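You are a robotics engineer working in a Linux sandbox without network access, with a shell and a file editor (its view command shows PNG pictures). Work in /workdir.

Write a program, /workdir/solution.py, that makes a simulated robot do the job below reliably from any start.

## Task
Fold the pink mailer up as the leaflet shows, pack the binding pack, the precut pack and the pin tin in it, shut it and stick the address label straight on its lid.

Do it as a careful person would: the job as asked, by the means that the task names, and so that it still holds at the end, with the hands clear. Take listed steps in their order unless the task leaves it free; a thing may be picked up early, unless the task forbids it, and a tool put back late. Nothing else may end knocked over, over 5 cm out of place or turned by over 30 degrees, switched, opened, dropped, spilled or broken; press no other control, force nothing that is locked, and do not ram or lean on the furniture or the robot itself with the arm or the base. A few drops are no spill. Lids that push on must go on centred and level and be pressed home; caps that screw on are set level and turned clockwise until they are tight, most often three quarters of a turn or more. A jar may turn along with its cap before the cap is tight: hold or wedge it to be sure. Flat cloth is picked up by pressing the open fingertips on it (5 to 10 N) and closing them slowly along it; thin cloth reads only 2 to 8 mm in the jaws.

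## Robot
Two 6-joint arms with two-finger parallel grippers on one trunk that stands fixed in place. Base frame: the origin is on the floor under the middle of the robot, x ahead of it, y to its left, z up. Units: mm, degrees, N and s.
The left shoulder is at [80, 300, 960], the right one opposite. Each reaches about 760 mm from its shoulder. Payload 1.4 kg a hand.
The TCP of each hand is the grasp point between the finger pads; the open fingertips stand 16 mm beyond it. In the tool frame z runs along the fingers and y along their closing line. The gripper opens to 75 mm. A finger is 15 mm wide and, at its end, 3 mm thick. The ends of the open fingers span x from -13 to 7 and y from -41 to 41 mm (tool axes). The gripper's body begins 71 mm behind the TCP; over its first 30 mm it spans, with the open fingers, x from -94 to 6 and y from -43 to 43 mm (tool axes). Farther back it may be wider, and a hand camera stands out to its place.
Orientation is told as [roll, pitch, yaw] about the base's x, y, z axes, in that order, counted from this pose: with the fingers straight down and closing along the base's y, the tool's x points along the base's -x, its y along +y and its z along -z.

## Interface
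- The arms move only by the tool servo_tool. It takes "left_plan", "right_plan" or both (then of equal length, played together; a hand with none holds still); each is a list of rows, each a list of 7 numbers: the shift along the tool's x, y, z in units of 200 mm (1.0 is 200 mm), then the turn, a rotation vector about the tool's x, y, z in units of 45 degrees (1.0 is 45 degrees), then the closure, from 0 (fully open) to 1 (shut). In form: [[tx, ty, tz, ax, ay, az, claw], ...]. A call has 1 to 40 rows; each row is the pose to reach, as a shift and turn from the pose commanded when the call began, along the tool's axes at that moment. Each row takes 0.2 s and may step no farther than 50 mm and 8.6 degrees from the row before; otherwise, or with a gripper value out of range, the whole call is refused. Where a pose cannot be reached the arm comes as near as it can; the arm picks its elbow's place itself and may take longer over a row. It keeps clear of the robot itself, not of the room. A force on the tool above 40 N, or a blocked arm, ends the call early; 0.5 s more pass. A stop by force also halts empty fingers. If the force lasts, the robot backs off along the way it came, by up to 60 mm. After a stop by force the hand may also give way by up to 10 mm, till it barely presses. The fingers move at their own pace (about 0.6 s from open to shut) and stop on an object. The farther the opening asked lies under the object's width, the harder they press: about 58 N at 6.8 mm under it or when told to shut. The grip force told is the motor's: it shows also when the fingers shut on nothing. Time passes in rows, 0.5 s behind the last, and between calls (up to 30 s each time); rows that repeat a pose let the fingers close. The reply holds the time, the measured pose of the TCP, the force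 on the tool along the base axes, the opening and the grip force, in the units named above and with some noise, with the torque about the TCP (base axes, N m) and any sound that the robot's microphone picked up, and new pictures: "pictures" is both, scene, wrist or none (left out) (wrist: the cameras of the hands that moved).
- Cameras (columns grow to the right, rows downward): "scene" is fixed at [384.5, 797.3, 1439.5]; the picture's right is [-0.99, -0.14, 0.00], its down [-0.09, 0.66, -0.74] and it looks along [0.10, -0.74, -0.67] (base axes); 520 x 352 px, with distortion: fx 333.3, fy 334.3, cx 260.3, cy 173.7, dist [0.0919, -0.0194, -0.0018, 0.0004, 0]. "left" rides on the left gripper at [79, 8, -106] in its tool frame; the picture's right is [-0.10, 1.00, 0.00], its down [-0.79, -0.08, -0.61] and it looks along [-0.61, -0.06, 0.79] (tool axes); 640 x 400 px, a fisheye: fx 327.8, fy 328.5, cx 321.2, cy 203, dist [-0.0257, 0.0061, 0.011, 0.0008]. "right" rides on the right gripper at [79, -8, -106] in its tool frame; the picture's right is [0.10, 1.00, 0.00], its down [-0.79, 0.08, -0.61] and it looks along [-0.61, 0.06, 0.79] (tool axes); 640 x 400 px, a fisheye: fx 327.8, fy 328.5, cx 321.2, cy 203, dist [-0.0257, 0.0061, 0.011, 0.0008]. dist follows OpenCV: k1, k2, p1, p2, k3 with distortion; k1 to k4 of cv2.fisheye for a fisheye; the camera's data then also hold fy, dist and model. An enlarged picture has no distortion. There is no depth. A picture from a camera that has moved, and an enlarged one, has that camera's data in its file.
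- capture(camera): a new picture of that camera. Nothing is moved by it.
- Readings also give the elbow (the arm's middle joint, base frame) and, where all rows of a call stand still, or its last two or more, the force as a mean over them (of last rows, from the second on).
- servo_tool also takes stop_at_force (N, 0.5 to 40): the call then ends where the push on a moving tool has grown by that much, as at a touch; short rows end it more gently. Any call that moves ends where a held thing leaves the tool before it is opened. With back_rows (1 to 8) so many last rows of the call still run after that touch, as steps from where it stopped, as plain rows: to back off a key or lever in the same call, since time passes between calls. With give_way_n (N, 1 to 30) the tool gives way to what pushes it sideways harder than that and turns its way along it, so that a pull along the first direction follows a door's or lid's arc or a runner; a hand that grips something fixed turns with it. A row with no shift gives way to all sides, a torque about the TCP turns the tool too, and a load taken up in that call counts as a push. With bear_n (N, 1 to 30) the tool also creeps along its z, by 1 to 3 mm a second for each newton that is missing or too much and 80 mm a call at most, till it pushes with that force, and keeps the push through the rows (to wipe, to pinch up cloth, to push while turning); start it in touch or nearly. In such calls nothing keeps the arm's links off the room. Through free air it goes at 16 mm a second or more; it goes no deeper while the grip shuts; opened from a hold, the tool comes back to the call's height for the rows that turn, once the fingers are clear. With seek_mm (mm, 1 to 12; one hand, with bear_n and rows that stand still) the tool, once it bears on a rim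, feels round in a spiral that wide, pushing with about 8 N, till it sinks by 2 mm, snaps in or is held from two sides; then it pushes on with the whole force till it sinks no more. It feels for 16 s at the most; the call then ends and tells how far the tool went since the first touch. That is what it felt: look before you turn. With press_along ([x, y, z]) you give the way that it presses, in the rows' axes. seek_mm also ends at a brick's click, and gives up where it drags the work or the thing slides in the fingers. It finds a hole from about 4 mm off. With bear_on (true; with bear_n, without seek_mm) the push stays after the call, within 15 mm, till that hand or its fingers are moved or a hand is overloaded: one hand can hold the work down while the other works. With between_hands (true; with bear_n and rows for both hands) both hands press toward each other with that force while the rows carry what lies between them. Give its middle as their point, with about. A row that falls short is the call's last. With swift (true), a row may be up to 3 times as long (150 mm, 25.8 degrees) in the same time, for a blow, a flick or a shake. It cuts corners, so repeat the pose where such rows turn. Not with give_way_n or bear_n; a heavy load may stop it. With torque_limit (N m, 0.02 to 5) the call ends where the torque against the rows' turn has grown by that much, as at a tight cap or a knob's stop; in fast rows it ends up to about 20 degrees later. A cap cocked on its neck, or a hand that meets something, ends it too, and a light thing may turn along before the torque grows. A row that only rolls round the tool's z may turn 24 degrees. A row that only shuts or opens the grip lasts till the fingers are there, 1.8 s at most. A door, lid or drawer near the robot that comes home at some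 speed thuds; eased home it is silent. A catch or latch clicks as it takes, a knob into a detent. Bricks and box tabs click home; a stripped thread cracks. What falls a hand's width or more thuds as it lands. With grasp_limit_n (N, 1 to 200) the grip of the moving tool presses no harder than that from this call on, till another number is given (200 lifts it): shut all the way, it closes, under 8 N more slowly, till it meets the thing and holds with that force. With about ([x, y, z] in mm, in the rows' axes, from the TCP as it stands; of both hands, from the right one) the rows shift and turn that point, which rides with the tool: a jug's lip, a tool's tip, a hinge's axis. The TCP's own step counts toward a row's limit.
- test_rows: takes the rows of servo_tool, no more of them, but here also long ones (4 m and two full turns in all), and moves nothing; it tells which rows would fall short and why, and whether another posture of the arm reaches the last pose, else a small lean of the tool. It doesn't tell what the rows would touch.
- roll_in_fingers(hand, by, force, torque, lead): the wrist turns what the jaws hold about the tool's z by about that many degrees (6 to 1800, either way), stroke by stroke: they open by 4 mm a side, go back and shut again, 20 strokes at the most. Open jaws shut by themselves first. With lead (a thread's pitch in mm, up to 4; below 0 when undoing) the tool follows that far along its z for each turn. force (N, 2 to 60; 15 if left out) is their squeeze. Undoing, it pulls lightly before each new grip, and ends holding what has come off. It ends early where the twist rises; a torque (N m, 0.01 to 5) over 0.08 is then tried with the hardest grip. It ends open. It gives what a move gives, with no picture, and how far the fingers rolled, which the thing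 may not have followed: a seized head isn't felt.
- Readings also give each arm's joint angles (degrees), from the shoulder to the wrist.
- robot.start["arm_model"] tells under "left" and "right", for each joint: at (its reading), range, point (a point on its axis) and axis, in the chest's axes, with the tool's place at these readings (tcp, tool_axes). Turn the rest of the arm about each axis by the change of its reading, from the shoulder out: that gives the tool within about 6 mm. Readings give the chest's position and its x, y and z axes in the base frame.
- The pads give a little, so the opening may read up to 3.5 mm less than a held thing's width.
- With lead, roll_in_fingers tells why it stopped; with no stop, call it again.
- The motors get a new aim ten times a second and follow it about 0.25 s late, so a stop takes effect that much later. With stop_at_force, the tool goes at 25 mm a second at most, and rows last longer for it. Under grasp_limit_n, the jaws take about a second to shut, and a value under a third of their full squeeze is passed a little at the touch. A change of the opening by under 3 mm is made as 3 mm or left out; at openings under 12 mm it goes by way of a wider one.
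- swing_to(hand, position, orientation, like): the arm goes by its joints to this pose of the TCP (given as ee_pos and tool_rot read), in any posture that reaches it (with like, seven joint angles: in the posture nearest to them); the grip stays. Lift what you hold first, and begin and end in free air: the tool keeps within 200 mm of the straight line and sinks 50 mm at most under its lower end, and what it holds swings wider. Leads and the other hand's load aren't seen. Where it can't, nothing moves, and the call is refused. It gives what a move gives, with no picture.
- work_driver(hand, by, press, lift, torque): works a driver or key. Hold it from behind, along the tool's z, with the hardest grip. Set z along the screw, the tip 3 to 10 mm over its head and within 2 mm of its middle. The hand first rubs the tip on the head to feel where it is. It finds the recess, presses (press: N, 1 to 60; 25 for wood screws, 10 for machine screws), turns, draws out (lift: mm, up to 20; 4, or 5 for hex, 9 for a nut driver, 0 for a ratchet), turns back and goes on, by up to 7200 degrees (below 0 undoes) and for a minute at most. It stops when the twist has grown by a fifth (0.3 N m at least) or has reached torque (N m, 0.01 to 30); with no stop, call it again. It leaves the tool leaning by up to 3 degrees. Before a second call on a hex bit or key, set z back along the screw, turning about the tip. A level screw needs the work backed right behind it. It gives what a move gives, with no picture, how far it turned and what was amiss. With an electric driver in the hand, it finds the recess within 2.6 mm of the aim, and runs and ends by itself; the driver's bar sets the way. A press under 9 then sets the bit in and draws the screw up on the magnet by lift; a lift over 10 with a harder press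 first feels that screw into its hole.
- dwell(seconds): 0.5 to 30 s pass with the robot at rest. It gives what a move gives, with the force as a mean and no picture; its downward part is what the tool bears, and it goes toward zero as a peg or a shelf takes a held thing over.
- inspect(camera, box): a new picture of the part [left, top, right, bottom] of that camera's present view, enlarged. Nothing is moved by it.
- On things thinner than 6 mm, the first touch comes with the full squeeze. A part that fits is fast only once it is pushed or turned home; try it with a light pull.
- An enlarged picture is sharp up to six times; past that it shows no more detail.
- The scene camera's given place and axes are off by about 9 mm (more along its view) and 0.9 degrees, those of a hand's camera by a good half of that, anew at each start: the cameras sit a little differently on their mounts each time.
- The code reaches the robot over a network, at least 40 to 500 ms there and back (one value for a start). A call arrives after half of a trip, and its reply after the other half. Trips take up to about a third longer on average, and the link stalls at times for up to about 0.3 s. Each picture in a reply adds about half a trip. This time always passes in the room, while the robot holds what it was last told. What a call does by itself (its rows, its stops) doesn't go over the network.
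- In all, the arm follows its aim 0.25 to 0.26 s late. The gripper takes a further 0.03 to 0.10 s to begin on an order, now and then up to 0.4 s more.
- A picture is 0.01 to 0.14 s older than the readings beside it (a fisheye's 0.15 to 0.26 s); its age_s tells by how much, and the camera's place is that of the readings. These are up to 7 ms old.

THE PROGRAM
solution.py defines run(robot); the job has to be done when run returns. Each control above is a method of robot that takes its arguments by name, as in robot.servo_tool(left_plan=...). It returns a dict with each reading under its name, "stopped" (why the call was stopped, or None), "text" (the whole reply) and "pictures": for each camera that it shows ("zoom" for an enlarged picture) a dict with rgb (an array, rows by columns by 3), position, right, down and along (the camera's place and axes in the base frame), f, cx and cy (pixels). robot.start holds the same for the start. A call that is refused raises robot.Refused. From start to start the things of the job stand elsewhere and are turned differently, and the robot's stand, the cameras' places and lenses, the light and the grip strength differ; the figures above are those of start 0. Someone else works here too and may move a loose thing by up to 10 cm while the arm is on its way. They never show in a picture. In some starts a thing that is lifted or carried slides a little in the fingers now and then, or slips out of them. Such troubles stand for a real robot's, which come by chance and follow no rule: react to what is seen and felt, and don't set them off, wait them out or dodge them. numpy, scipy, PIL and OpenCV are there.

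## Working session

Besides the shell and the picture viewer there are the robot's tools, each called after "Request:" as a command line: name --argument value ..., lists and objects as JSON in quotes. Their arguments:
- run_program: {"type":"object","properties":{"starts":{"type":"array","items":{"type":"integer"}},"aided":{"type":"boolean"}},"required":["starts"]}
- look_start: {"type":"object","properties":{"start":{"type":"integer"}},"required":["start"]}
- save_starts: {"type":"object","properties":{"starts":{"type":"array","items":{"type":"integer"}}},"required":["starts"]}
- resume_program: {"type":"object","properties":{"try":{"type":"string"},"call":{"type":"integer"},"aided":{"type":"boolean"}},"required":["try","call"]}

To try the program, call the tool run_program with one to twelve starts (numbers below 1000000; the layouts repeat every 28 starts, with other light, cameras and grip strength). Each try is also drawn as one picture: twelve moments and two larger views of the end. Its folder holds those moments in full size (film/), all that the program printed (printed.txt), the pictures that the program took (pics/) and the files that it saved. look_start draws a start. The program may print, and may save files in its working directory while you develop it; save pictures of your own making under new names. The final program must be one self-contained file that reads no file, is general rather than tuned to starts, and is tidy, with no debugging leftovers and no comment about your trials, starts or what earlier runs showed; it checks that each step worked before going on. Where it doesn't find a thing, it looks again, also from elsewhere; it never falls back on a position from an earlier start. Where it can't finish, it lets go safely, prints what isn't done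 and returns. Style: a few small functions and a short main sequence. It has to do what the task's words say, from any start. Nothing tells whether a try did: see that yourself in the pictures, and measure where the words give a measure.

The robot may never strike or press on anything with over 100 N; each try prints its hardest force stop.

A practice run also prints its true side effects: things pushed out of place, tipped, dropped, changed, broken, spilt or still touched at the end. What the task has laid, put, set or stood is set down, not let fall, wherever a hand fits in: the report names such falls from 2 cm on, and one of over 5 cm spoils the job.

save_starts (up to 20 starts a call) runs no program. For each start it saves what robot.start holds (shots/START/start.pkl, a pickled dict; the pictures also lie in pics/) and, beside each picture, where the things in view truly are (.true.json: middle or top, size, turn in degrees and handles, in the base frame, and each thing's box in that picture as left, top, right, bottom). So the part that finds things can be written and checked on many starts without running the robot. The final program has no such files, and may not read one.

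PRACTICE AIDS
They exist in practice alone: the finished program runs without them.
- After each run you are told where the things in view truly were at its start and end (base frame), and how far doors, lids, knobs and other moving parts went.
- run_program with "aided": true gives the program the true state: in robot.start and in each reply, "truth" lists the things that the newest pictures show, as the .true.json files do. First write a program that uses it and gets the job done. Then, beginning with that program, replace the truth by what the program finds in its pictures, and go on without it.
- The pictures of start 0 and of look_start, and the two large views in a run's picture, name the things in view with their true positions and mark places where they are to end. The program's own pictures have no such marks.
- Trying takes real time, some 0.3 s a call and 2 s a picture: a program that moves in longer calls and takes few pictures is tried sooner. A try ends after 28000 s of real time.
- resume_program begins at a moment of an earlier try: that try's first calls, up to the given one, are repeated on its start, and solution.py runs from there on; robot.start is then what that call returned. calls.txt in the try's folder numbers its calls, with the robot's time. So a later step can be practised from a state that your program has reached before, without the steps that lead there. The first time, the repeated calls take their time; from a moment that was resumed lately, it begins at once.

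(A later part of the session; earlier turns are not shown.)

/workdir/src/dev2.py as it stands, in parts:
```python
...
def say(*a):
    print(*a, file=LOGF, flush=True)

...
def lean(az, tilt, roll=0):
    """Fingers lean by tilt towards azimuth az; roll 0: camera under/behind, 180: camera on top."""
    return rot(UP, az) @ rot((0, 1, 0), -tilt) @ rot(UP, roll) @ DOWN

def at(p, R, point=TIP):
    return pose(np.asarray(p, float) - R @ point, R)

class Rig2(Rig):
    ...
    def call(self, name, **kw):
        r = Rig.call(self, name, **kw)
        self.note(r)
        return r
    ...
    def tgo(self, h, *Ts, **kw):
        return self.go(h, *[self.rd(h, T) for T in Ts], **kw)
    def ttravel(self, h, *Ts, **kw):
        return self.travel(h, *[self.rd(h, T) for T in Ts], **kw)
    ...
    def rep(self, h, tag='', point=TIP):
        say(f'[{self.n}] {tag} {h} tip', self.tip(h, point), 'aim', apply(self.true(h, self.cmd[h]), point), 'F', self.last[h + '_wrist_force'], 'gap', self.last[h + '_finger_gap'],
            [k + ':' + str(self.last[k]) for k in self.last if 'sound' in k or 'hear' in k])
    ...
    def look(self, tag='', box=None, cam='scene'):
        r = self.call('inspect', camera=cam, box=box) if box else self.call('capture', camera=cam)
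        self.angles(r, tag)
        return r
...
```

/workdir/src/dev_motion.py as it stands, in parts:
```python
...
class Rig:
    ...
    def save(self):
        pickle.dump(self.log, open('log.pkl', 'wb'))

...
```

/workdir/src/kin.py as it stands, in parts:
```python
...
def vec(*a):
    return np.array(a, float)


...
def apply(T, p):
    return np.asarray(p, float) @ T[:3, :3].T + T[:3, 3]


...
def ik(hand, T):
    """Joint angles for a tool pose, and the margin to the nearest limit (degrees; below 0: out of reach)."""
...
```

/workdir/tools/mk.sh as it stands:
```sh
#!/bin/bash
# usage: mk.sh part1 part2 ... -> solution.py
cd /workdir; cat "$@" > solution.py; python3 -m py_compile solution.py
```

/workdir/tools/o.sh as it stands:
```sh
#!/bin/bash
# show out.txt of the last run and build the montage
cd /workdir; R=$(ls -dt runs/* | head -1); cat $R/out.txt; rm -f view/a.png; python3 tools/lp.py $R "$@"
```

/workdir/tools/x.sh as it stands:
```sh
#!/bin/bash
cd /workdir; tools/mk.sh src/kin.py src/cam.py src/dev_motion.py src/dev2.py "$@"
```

View /workdir/view/a.png

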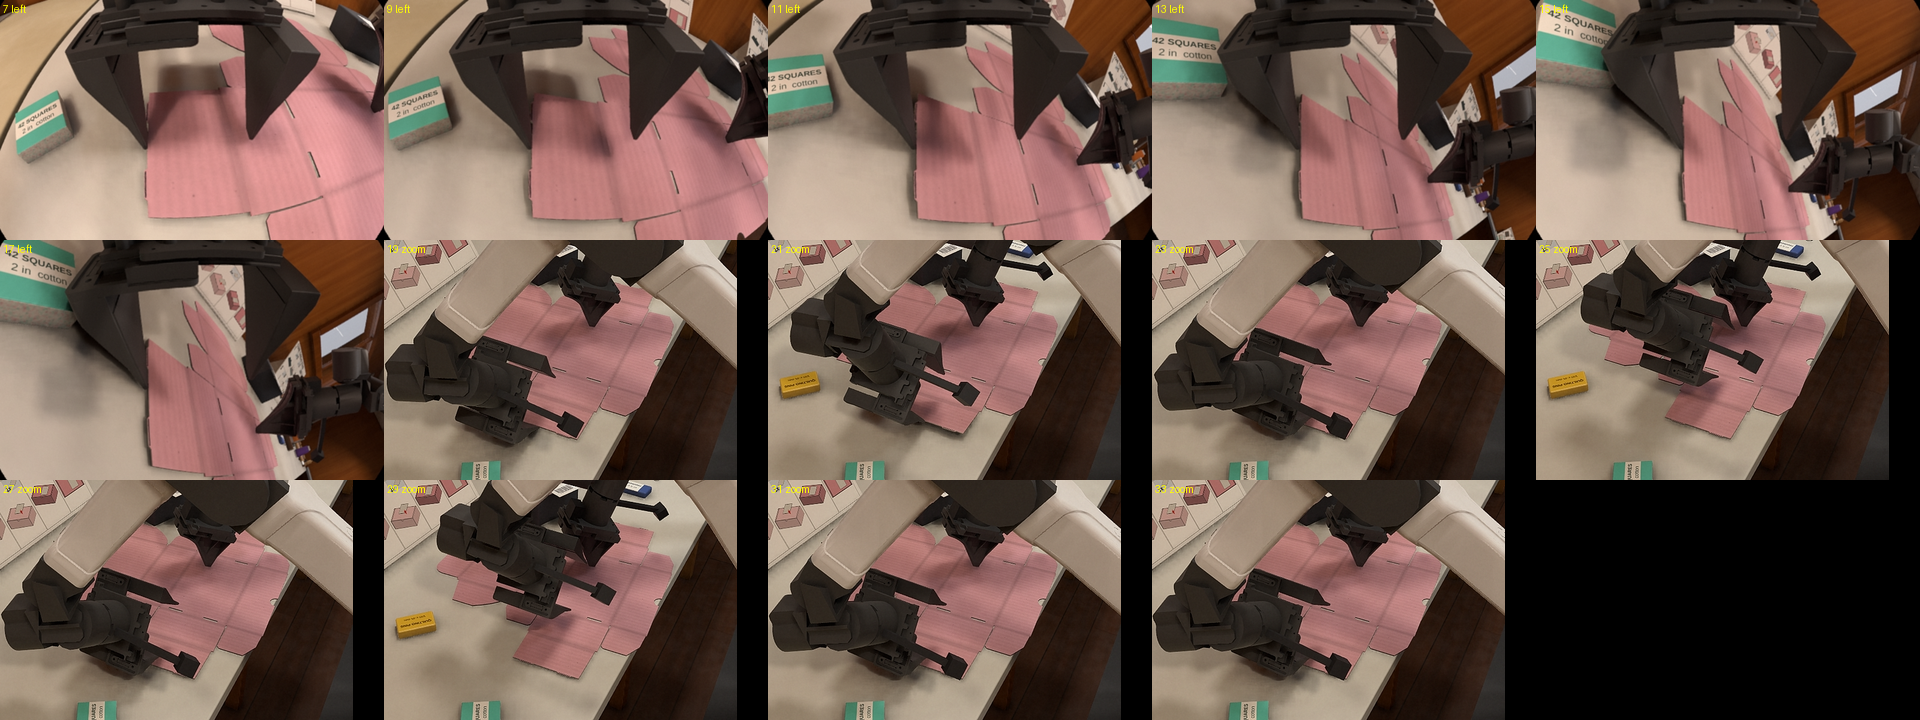

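```bash
cd /workdir
cat > exp/e7.py <<'E'

def run(robot):
    g = Rig2(robot, 19)
    B = [250, 130, 410, 290]
    try:
        M = g.M(); W = lambda *p: apply(M, p)
        g.ttravel('left', at(W(-100, -160, 120), lean(-45, 30, -45)), claw=1)
        R = lean(30, 25, 0)
        g.ttravel('right', at(W(50, 45, 80), R), claw=1)
        g.tgo('right', at(W(50, 45, 15), R), at(W(50, 45, -12), R), step=10); g.rep('right')
        g.tgo('right', at(W(50, -5, -12), R), step=5, hold=2); g.rep('right'); g.look('slid', B)
        g.tgo('right', at(W(50, -5, 20), R)); g.look('slid', B)
        M = g.M()
        g.tgo('right', at(W(50, 45, 20), R), at(W(50, 45, -25), R), step=10); g.rep('right')
        R = lean(-10, 30, -90)
        say(ik('left', at(W(-50, -130, -25), R)))
        g.ttravel('left', at(W(-50, -135, 50), R))
        g.tgo('left', at(W(-50, -135, -25), R), at(W(-50, -113, -25), R), step=10); g.rep('left'); g.look('under', B)
        def on(a, r=45):
            return at(W(-50, -58.5 - r * np.cos(np.radians(a)) - 3 * np.sin(np.radians(a)), r * np.sin(np.radians(a)) - 3 * np.cos(np.radians(a))), R)
        g.tgo('left', at(W(-50, -110, -5), R), on(20, 50), step=5); g.rep('left'); g.look('20', B)
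        last = 0
        for a in (45, 70, 90, 110, 130):
            g.tgo('left', *[on(b) for b in range(last + 10, a + 1, 5)], step=10, hold=1); g.rep('left', a); g.look('', B)
            g.tgo('left', *[on(b) for b in range(a, 5, -10)], on(10), step=10, hold=1); g.look('released', B)
        g.call('dwell', seconds=30); g.look('30 s', B)
    finally:
        g.save()
E
tools/x.sh exp/e7.py
```

```text
(no output)
```

Request:
run_program --starts '[19]' --aided true

```text
start 19: the program ran to its end; ended at 92 s after 35 calls; force stops 0; side effects: swap box is still touched; swap box front is still touched; picture: runs/011_start19/film.png
truly, at the start (base frame, mm): pink mailer middle [411.0, 90.0, 741.0], turned -89.0 degrees; binding pack middle [485.0, -311.0, 748.0], turned 176.0 degrees; pink mailer inside top [415.0, 90.0, 742.0], turned -89.0 degrees; precut pack middle [427.0, 412.0, 748.0], turned -58.0 degrees; pin tin middle [625.0, 305.0, 748.0], turned 48.0 degrees; address label middle [595.0, -123.0, 815.0], turned -109.0 degrees; pink mailer left front ear middle [321.0, 205.0, 741.0], turned to -0.0 degrees (shut 90.0, open 0.0); pink mailer right front ear middle [324.0, -28.0, 741.0], turned to -0.0 degrees (shut 90.0, open 0.0); pink mailer left outer wall middle [409.0, 214.0, 741.0], turned to -0.0 degrees (shut 90.0, open 0.0); pink mailer left wall top middle [409.0, 247.0, 741.0], turned to 0.0 degrees (shut 90.0, open 0.0); pink mailer right wall top middle [413.0, -68.0, 741.0], turned to 0.0 degrees (shut 90.0, open 0.0); pink mailer right inner wall middle [413.0, -101.0, 741.0], turned to 0.0 degrees (shut 90.0, open 0.0); pink mailer front wall middle [321.0, 88.0, 741.0], turned to 0.0 degrees (shut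 90.0, open 0.0); pink mailer right outer wall middle [412.0, -35.0, 741.0], turned to -0.0 degrees (shut 90.0, open 0.0); pink mailer left inner wall middle [408.0, 280.0, 741.0], turned to 0.0 degrees (shut 90.0, open 0.0); pink mailer left back ear middle [497.0, 208.0, 741.0], turned to 0.0 degrees (shut 90.0, open 0.0)
truly, at the end (base frame, mm): pink mailer middle [395.0, 100.0, 741.0], turned -91.0 degrees; binding pack middle [485.0, -311.0, 748.0], turned 176.0 degrees; pink mailer inside top [399.0, 100.0, 742.0], turned -91.0 degrees; precut pack middle [427.0, 412.0, 748.0], turned -58.0 degrees; pin tin middle [625.0, 305.0, 748.0], turned 48.0 degrees; address label middle [595.0, -123.0, 815.0], turned -109.0 degrees; pink mailer front wall middle [306.0, 102.0, 741.0], turned to -0.0 degrees (shut 90.0, open 0.0); pink mailer back wall middle [484.0, 99.0, 741.0], turned to 0.0 degrees (shut 90.0, open 0.0); pink mailer left front ear middle [309.0, 219.0, 741.0], turned to 0.0 degrees (shut 90.0, open 0.0); pink mailer right back ear middle [481.0, -18.0, 741.0], turned to 0.0 degrees (shut 90.0, open 0.0); pink mailer right outer wall middle [393.0, -24.0, 741.0], turned to 0.0 degrees (shut 90.0, open 0.0); pink mailer right wall top middle [392.0, -57.0, 741.0], turned to -0.0 degrees (shut 90.0, open 0.0); pink mailer right front ear middle [305.0, -15.0, 741.0], turned to 0.0 degrees (shut 90.0, open 0.0); pink mailer right inner wall middle [392.0, -90.0, 741.0], turned to -0.0 degrees (shut 90.0, open 0.0); pink mailer left outer wall middle [397.0, 225.0, 741.0], turned to -0.0 degrees (shut 90.0, open 0.0); pink mailer lid middle [573.0, 97.0, 741.0], turned to -0.0 degrees (shut 90.0, open 0.0)
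truly, parts that move: pink mailer left front ear turns from 90 (shut) to 0 (open) degrees: -0 at the start, -0 to -0 on the way, 0 at the end; pink mailer right front ear turns from 90 (shut) to 0 (open) degrees: -0 at the start, -0 to -0 on the way, 0 at the end; pink mailer left outer wall turns from 90 (shut) to 0 (open) degrees: -0 at the start, -0 to -0 on the way, -0 at the end; pink mailer left wall top turns from 90 (shut) to 0 (open) degrees: 0 at the start, 0 to 0 on the way, -0 at the end; pink mailer right wall top turns from 90 (shut) to 0 (open) degrees: 0 at the start, 0 to 0 on the way, -0 at the end; pink mailer right inner wall turns from 90 (shut) to 0 (open) degrees: 0 at the start, 0 to 0 on the way, -0 at the end; pink mailer front wall turns from 90 (shut) to 0 (open) degrees: 0 at the start, 0 to 0 on the way, -0 at the end; pink mailer right outer wall turns from 90 (shut) to 0 (open) degrees: -0 at the start, -0 to -0 on the way, 0 at the end
  short: ["left hand out of reach, approached as far as the arm can: row 11 (row 11: the arm would meet the robot's body; short by 10.0 mm and 3.0 degrees)"]
  stopped: None
  short: ["left hand out of reach, approached as far as the arm can: row 1 (row 1: the arm would meet the robot's body; short by 9.0 mm and 0.0 degrees)"]
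  stopped: None
  short: ["left hand out of reach, approached as far as the arm can: row 1 (row 1: the arm would meet the robot's body; short by 3.0 mm and 0.0 degrees)"]
  stopped: None
```

```bash
cd /workdir; tools/o.sh 5 0.7
```

```text
[3]  right tip [459.9  43.7 743.6] aim [456.9  40.8 728. ] F [-1.5, -1.5, 9.7] gap 0.0 []
[4]  right tip [431.5  48.9 745.4] aim [406.9  40.  727.9] F [2.3, 1.2, 2.4] gap 0.0 []
[5] slid [([392.0, 97.0, 741.0], -91.0, 0)] {}
[7] slid [([390.0, 96.0, 741.0], -91.0, 0)] {}
[8]  right tip [440.   50.  743.9] aim [434.1  45.3 714.9] F [-4.1, -2.1, 9.6] gap 0.0 []
(array([ 60.4,  27.9, 157.2, -25.3, 112.7, -43.7]), np.float64(17.804723274537253))
[10]  left tip [256.3 152.8 796.8] aim [256.3 152.8 796.8] F [0.3, 1.3, 0.1] gap 0.0 []
[11] under [([394.0, 100.0, 741.0], -91.0, 0)] {}
[12]  left tip [257.3 151.6 795.5] aim [257.3 151.6 795.5] F [0.0, 0.3, 3.0] gap 0.0 []
[13] 20 [([394.0, 100.0, 741.0], -91.0, 0)] {}
[14] 45 left tip [297.3 150.  768.1] aim [298.5 147.6 769.6] F [0.0, 0.5, -0.5] gap 0.0 []
[15]  [([394.0, 100.0, 741.0], -91.0, 0)] {}
[17] released [([394.0, 100.0, 741.0], -91.0, 0)] {}
[18] 70 left tip [313.6 148.7 779.2] aim [314.2 147.3 781.2] F [0.3, -0.4, 0.0] gap 0.0 []
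[19]  [([394.0, 100.0, 741.0], -91.0, 0)] {}
[21] released [([394.0, 100.0, 741.0], -91.0, 0)] {}
[22] 90 left tip [329.5 147.9 786. ] aim [329.4 147.  784.9] F [-1.1, -0.4, 0.5] gap 0.0 []
[23]  [([394.0, 100.0, 741.0], -91.0, 0)] {}
[25] released [([394.0, 100.0, 741.0], -91.0, 0)] {}
[26] 110 left tip [343.9 148.8 783.2] aim [345.  146.8 783.2] F [-1.8, 0.9, 2.1] gap 0.0 []
[27]  [([394.0, 100.0, 741.0], -91.0, 0)] {}
[29] released [([394.0, 100.0, 741.0], -91.0, 0)] {}
[30] 130 left tip [358.4 148.  776.8] aim [359.  146.5 776.3] F [1.0, -2.1, -1.3] gap 0.0 []
[31]  [([394.0, 100.0, 741.0], -91.0, 0)] {}
[33] released [([394.0, 100.0, 741.0], -91.0, 0)] {}
[35] 30 s [([395.0, 100.0, 741.0], -91.0, 0)] {}
15 (2060, 840)
```

View /workdir/view/a.png

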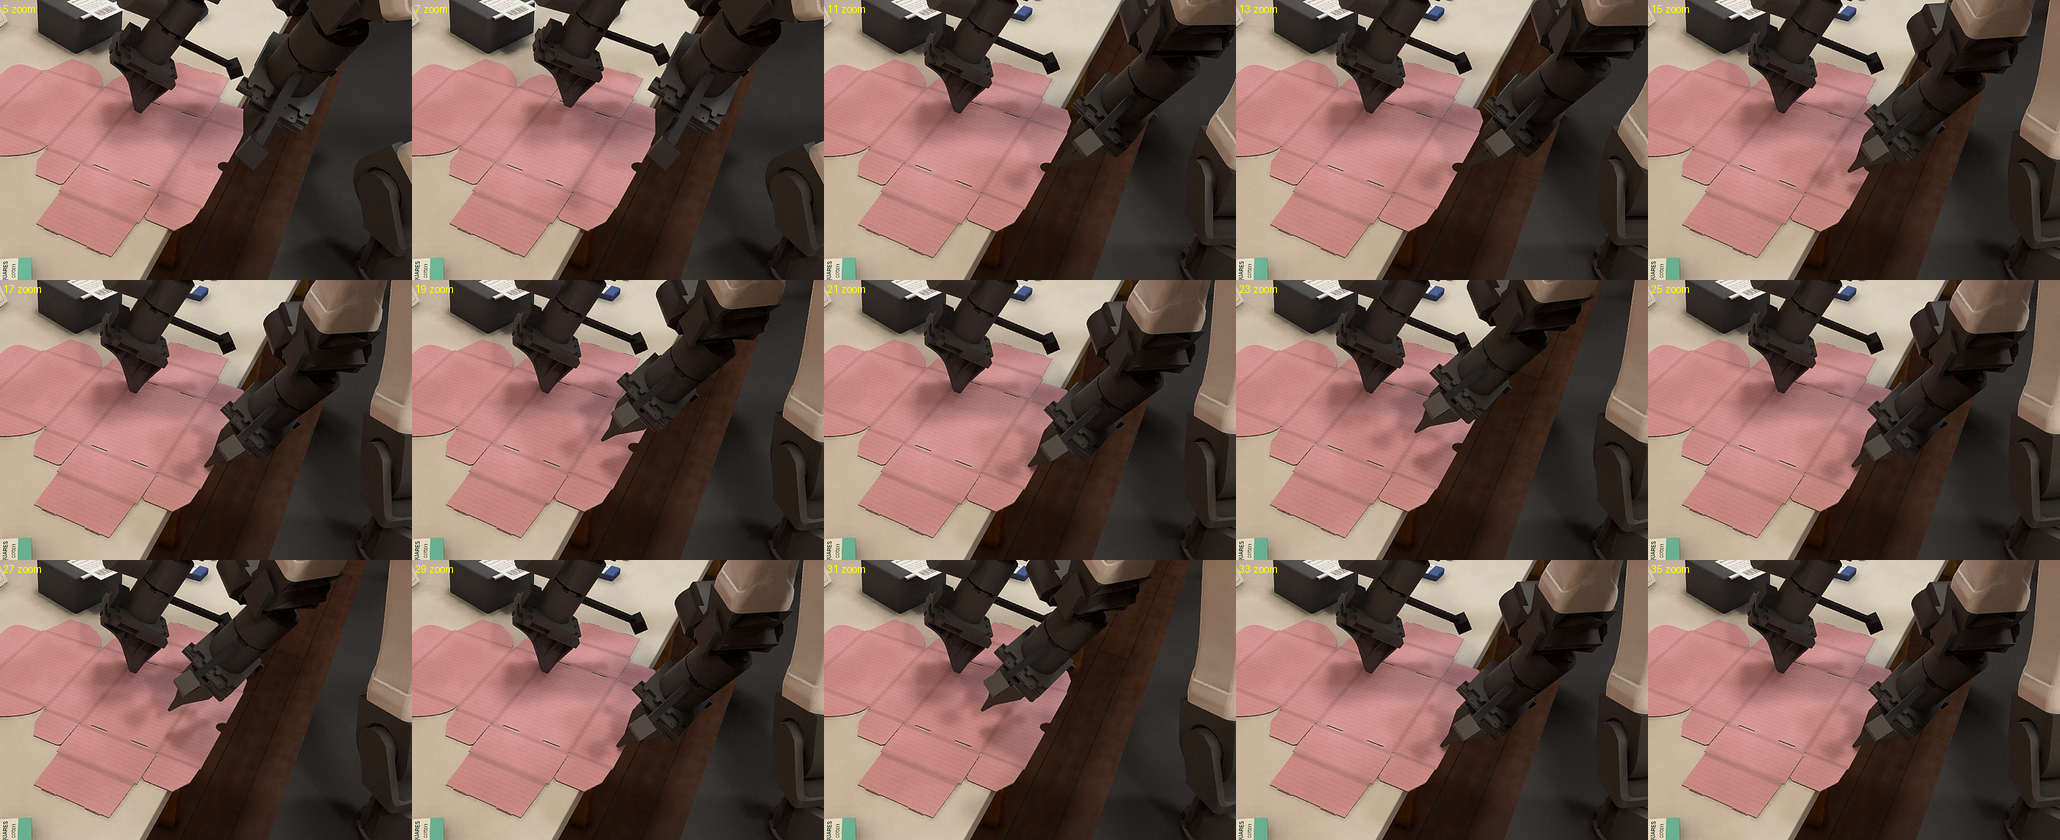

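```bash
cd /workdir
cat > exp/e8.py <<'E'

def low_edge(R):
    e = vec(1, 37.5, 18)
    return e * (1, -1, 1) if (R @ e)[2] > (R @ (e * (1, -1, 1)))[2] else e

def run(robot):
    g = Rig2(robot, 19)
    B = [190, 150, 350, 310]
    try:
        M = g.M(); W = lambda *p: apply(M, p)
        g.ttravel('left', at(W(-260, 0, 100), lean(-90, 20, 90)), claw=0)
        R = lean(45, 20, 0)
        g.ttravel('right', at(W(60, 20, 80), R), claw=1)
        g.tgo('right', at(W(60, 20, 15), R), at(W(60, 20, -30), R), step=10); g.rep('right')
        edge = low_edge(lean(-90, 20, 90))
        for (hu, L, v) in ((-157.5, 62.5, 0), (-91, 53.7, -84)):
            A = lambda u, z, t: at(W(u, v, z), lean(-90, t, 90), edge)
            arc = lambda a: A(hu - (L - 16) * np.cos(np.radians(a)), (L - 16) * np.sin(np.radians(a)) + 2, 5 + a / 3)
            g.tgo('left', A(hu - L - 9, 70, 5)); g.tgo('left', A(hu - L - 9, 15, 5))
            g.tgo('left', A(hu - L - 9, -2, 5), A(hu - L + 16, -2, 5), step=4, hold=1); g.rep('left', 'pushed', edge)
            for a0, a1 in ((0, 30), (30, 60), (60, 80)):
                g.tgo('left', *[arc(a) for a in range(a0, a1 + 1, 5)], hold=1); g.rep('left', a1, edge); g.look('', None, 'left')
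            g.tgo('left', A(hu - L - 20, 65, 30), step=10, hold=2)
            g.look('off', None, 'left')
            g.call('dwell', seconds=20); g.look('20 s', B)
            g.tgo('left', A(hu - L - 20, 90, 5), step=10)
    finally:
        g.save()
E
tools/x.sh exp/e8.py
```

```text
(no output)
```

Request:
run_program --starts '[19]' --aided true

```text
start 19: the program ran to its end; ended at 85 s after 31 calls; force stops 0; side effects: swap box is still touched; picture: runs/012_start19/film.png
truly, at the start (base frame, mm): pink mailer middle [411.0, 90.0, 741.0], turned -89.0 degrees; binding pack middle [485.0, -311.0, 748.0], turned 176.0 degrees; pink mailer inside top [415.0, 90.0, 742.0], turned -89.0 degrees; precut pack middle [427.0, 412.0, 748.0], turned -58.0 degrees; pin tin middle [625.0, 305.0, 748.0], turned 48.0 degrees; address label middle [595.0, -123.0, 815.0], turned -109.0 degrees; pink mailer left front ear middle [321.0, 205.0, 741.0], turned to -0.0 degrees (shut 90.0, open 0.0); pink mailer right front ear middle [324.0, -28.0, 741.0], turned to -0.0 degrees (shut 90.0, open 0.0); pink mailer left outer wall middle [409.0, 214.0, 741.0], turned to -0.0 degrees (shut 90.0, open 0.0); pink mailer left wall top middle [409.0, 247.0, 741.0], turned to 0.0 degrees (shut 90.0, open 0.0); pink mailer right wall top middle [413.0, -68.0, 741.0], turned to 0.0 degrees (shut 90.0, open 0.0); pink mailer right inner wall middle [413.0, -101.0, 741.0], turned to 0.0 degrees (shut 90.0, open 0.0); pink mailer front wall middle [321.0, 88.0, 741.0], turned to 0.0 degrees (shut 90.0, open 0.0); pink mailer right outer wall middle [412.0, -35.0, 741.0], turned to -0.0 degrees (shut 90.0, open 0.0); pink mailer left inner wall middle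 [408.0, 280.0, 741.0], turned to 0.0 degrees (shut 90.0, open 0.0); pink mailer left back ear middle [497.0, 208.0, 741.0], turned to 0.0 degrees (shut 90.0, open 0.0)
truly, at the end (base frame, mm): pink mailer middle [412.0, 89.0, 741.0], turned -88.0 degrees; binding pack middle [485.0, -311.0, 748.0], turned 176.0 degrees; pink mailer inside top [416.0, 89.0, 742.0], turned -88.0 degrees; precut pack middle [427.0, 412.0, 748.0], turned -58.0 degrees; pin tin middle [625.0, 305.0, 748.0], turned 48.0 degrees; address label middle [595.0, -123.0, 815.0], turned -109.0 degrees; pink mailer right outer wall middle [416.0, -35.0, 741.0], turned to 0.0 degrees (shut 90.0, open 0.0); pink mailer right back ear middle [504.0, -24.0, 741.0], turned to 0.0 degrees (shut 90.0, open 0.0); pink mailer right wall top middle [418.0, -68.0, 741.0], turned to -0.0 degrees (shut 90.0, open 0.0); pink mailer back wall middle [501.0, 93.0, 741.0], turned to 0.0 degrees (shut 90.0, open 0.0); pink mailer left front ear middle [320.0, 202.0, 748.0], turned to 14.8 degrees (shut 90.0, open 0.0); pink mailer right front ear middle [328.0, -31.0, 741.0], turned to 0.0 degrees (shut 90.0, open 0.0); pink mailer front wall middle [323.0, 86.0, 741.0], turned to 0.0 degrees (shut 90.0, open 0.0); pink mailer right inner wall middle [419.0, -101.0, 741.0], turned to -0.0 degrees (shut 90.0, open 0.0); pink mailer left outer wall middle [407.0, 214.0, 741.0], turned to 0.1 degrees (shut 90.0, open 0.0); pink mailer left wall top middle [406.0, 247.0, 741.0], turned to -0.1 degrees (shut 90.0, open 0.0)
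truly, parts that move: pink mailer left front ear turns from 90 (shut) to 0 (open) degrees: -0 at the start, -0 to 37.4 on the way, 14.8 at the end; pink mailer right front ear turns from 90 (shut) to 0 (open) degrees: -0 at the start, -0 to -0 on the way, 0 at the end; pink mailer left outer wall turns from 90 (shut) to 0 (open) degrees: -0 at the start, -0 to 3.3 on the way, 0.1 at the end; pink mailer left wall top turns from 90 (shut) to 0 (open) degrees: 0 at the start, -0.1 to 6.8 on the way, -0.1 at the end; pink mailer right wall top turns from 90 (shut) to 0 (open) degrees: 0 at the start, 0 to 0 on the way, -0 at the end; pink mailer right inner wall turns from 90 (shut) to 0 (open) degrees: 0 at the start, 0 to 0 on the way, -0 at the end; pink mailer front wall turns from 90 (shut) to 0 (open) degrees: 0 at the start, 0 to 0 on the way, 0 at the end; pink mailer right outer wall turns from 90 (shut) to 0 (open) degrees: -0 at the start, -0 to -0 on the way, 0 at the end
```

```bash
cd /workdir; tools/o.sh 5 0.55
```

```text
[3]  right tip [434.4  30.8 742.1] aim [432.1  30.4 710. ] F [-4.7, -4.1, 13.3] gap 0.0 []
[6] pushed left tip [408.2 306.6 740.6] aim [407.5 294.  737.9] F [0.0, 3.6, 0.1] gap 74.9 []
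[7] 30 left tip [408.  303.6 761.3] aim [407.6 287.7 765.2] F [0.1, 3.4, -0.1] gap 74.9 []
[8]  [([411.0, 90.0, 741.0], -89.0, 0)] {'left inner wall': 6.6, 'left wall top': 6.8, 'left outer wall': 3.3}
[9] 60 left tip [406.7 270.4 779. ] aim [407.9 270.7 782.2] F [0.8, -0.1, -1.4] gap 74.9 []
[10]  [([411.0, 90.0, 741.0], -89.0, 0)] {'left wall top': -0.1, 'left outer wall': 0.2}
[11] 80 left tip [407.6 255.8 786.9] aim [408.2 255.6 787.7] F [-0.2, -0.2, 0.2] gap 74.9 []
[12]  [([411.0, 90.0, 741.0], -89.0, 0)] {'left wall top': -0.1, 'left outer wall': 0.2}
[14] off [([411.0, 90.0, 741.0], -89.0, 0)] {'left wall top': -0.1, 'left outer wall': 0.2}
[16] 20 s [([411.0, 90.0, 741.0], -89.0, 0)] {'left wall top': -0.1, 'left outer wall': 0.2}
[20] pushed left tip [323.1 231.5 740.4] aim [324.8 217.2 737.9] F [-1.6, 3.6, 0.6] gap 74.9 []
[21] 30 left tip [322.9 228.2 757.2] aim [324.9 212.2 760.8] F [1.0, 1.7, 1.1] gap 74.9 []
[22]  [([411.0, 90.0, 741.0], -89.0, 0)] {'left front ear': 19.0, 'left outer wall': 0.2, 'left wall top': -0.1}
[23] 60 left tip [322.2 218.  772.5] aim [325.1 198.4 774.6] F [0.6, 3.9, 2.5] gap 74.9 []
[24]  [([411.0, 90.0, 741.0], -89.0, 0)] {'left front ear': 37.4, 'left outer wall': 0.1, 'left wall top': -0.1}
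[25] 80 left tip [325.3 187.3 780.5] aim [325.4 186.1 779.1] F [-1.1, 0.4, -0.3] gap 74.9 []
[26]  [([411.0, 89.0, 741.0], -88.0, 0)] {'left front ear': 14.8, 'left outer wall': 0.1, 'left wall top': -0.1}
[28] off [([411.0, 89.0, 741.0], -88.0, 0)] {'left front ear': 14.8, 'left wall top': -0.1, 'left outer wall': 0.1}
[30] 20 s [([412.0, 89.0, 741.0], -88.0, 0)] {'left front ear': 14.8, 'left wall top': -0.1, 'left outer wall': 0.1}
10 (1760, 440)
```

View /workdir/view/a.png

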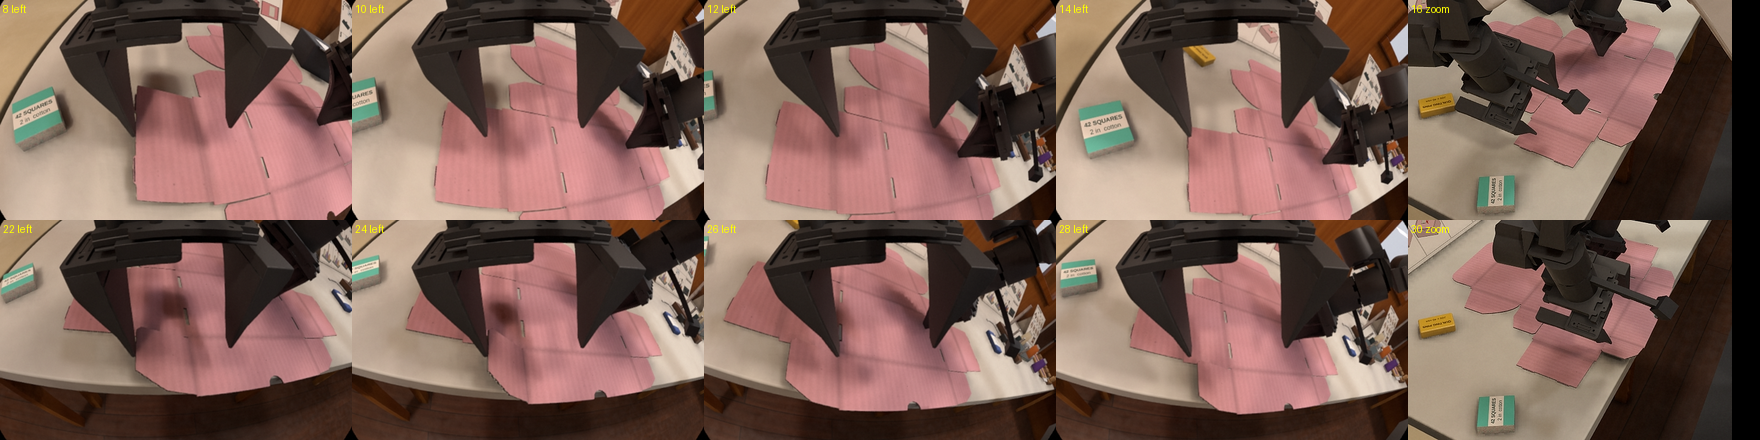

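```bash
cd /workdir && ls && wc -l src/* tools/* exp/*
```

```text
__pycache__
calib1.pkl
calib2.pkl
exp
pics
runs
shots
solution.py
src
start0
tools
view
   53 src/cam.py
   67 src/dev2.py
   94 src/dev_motion.py
   85 src/kin.py
   13 tools/calib1.py
   38 tools/calib2.py
   24 tools/calib3.py
   11 tools/common.py
   50 tools/fit0.py
   23 tools/lp.py
    3 tools/mk.sh
   19 tools/mkcal.py
   15 tools/montage.py
    3 tools/o.sh
   21 tools/prof.py
    2 tools/x.sh
    2 exp/cal.py
   20 exp/e1.py
   29 exp/e2.py
   22 exp/e3.py
   27 exp/e4.py
   27 exp/e5.py
   30 exp/e6.py
   28 exp/e7.py
   28 exp/e8.py
  734 total
```

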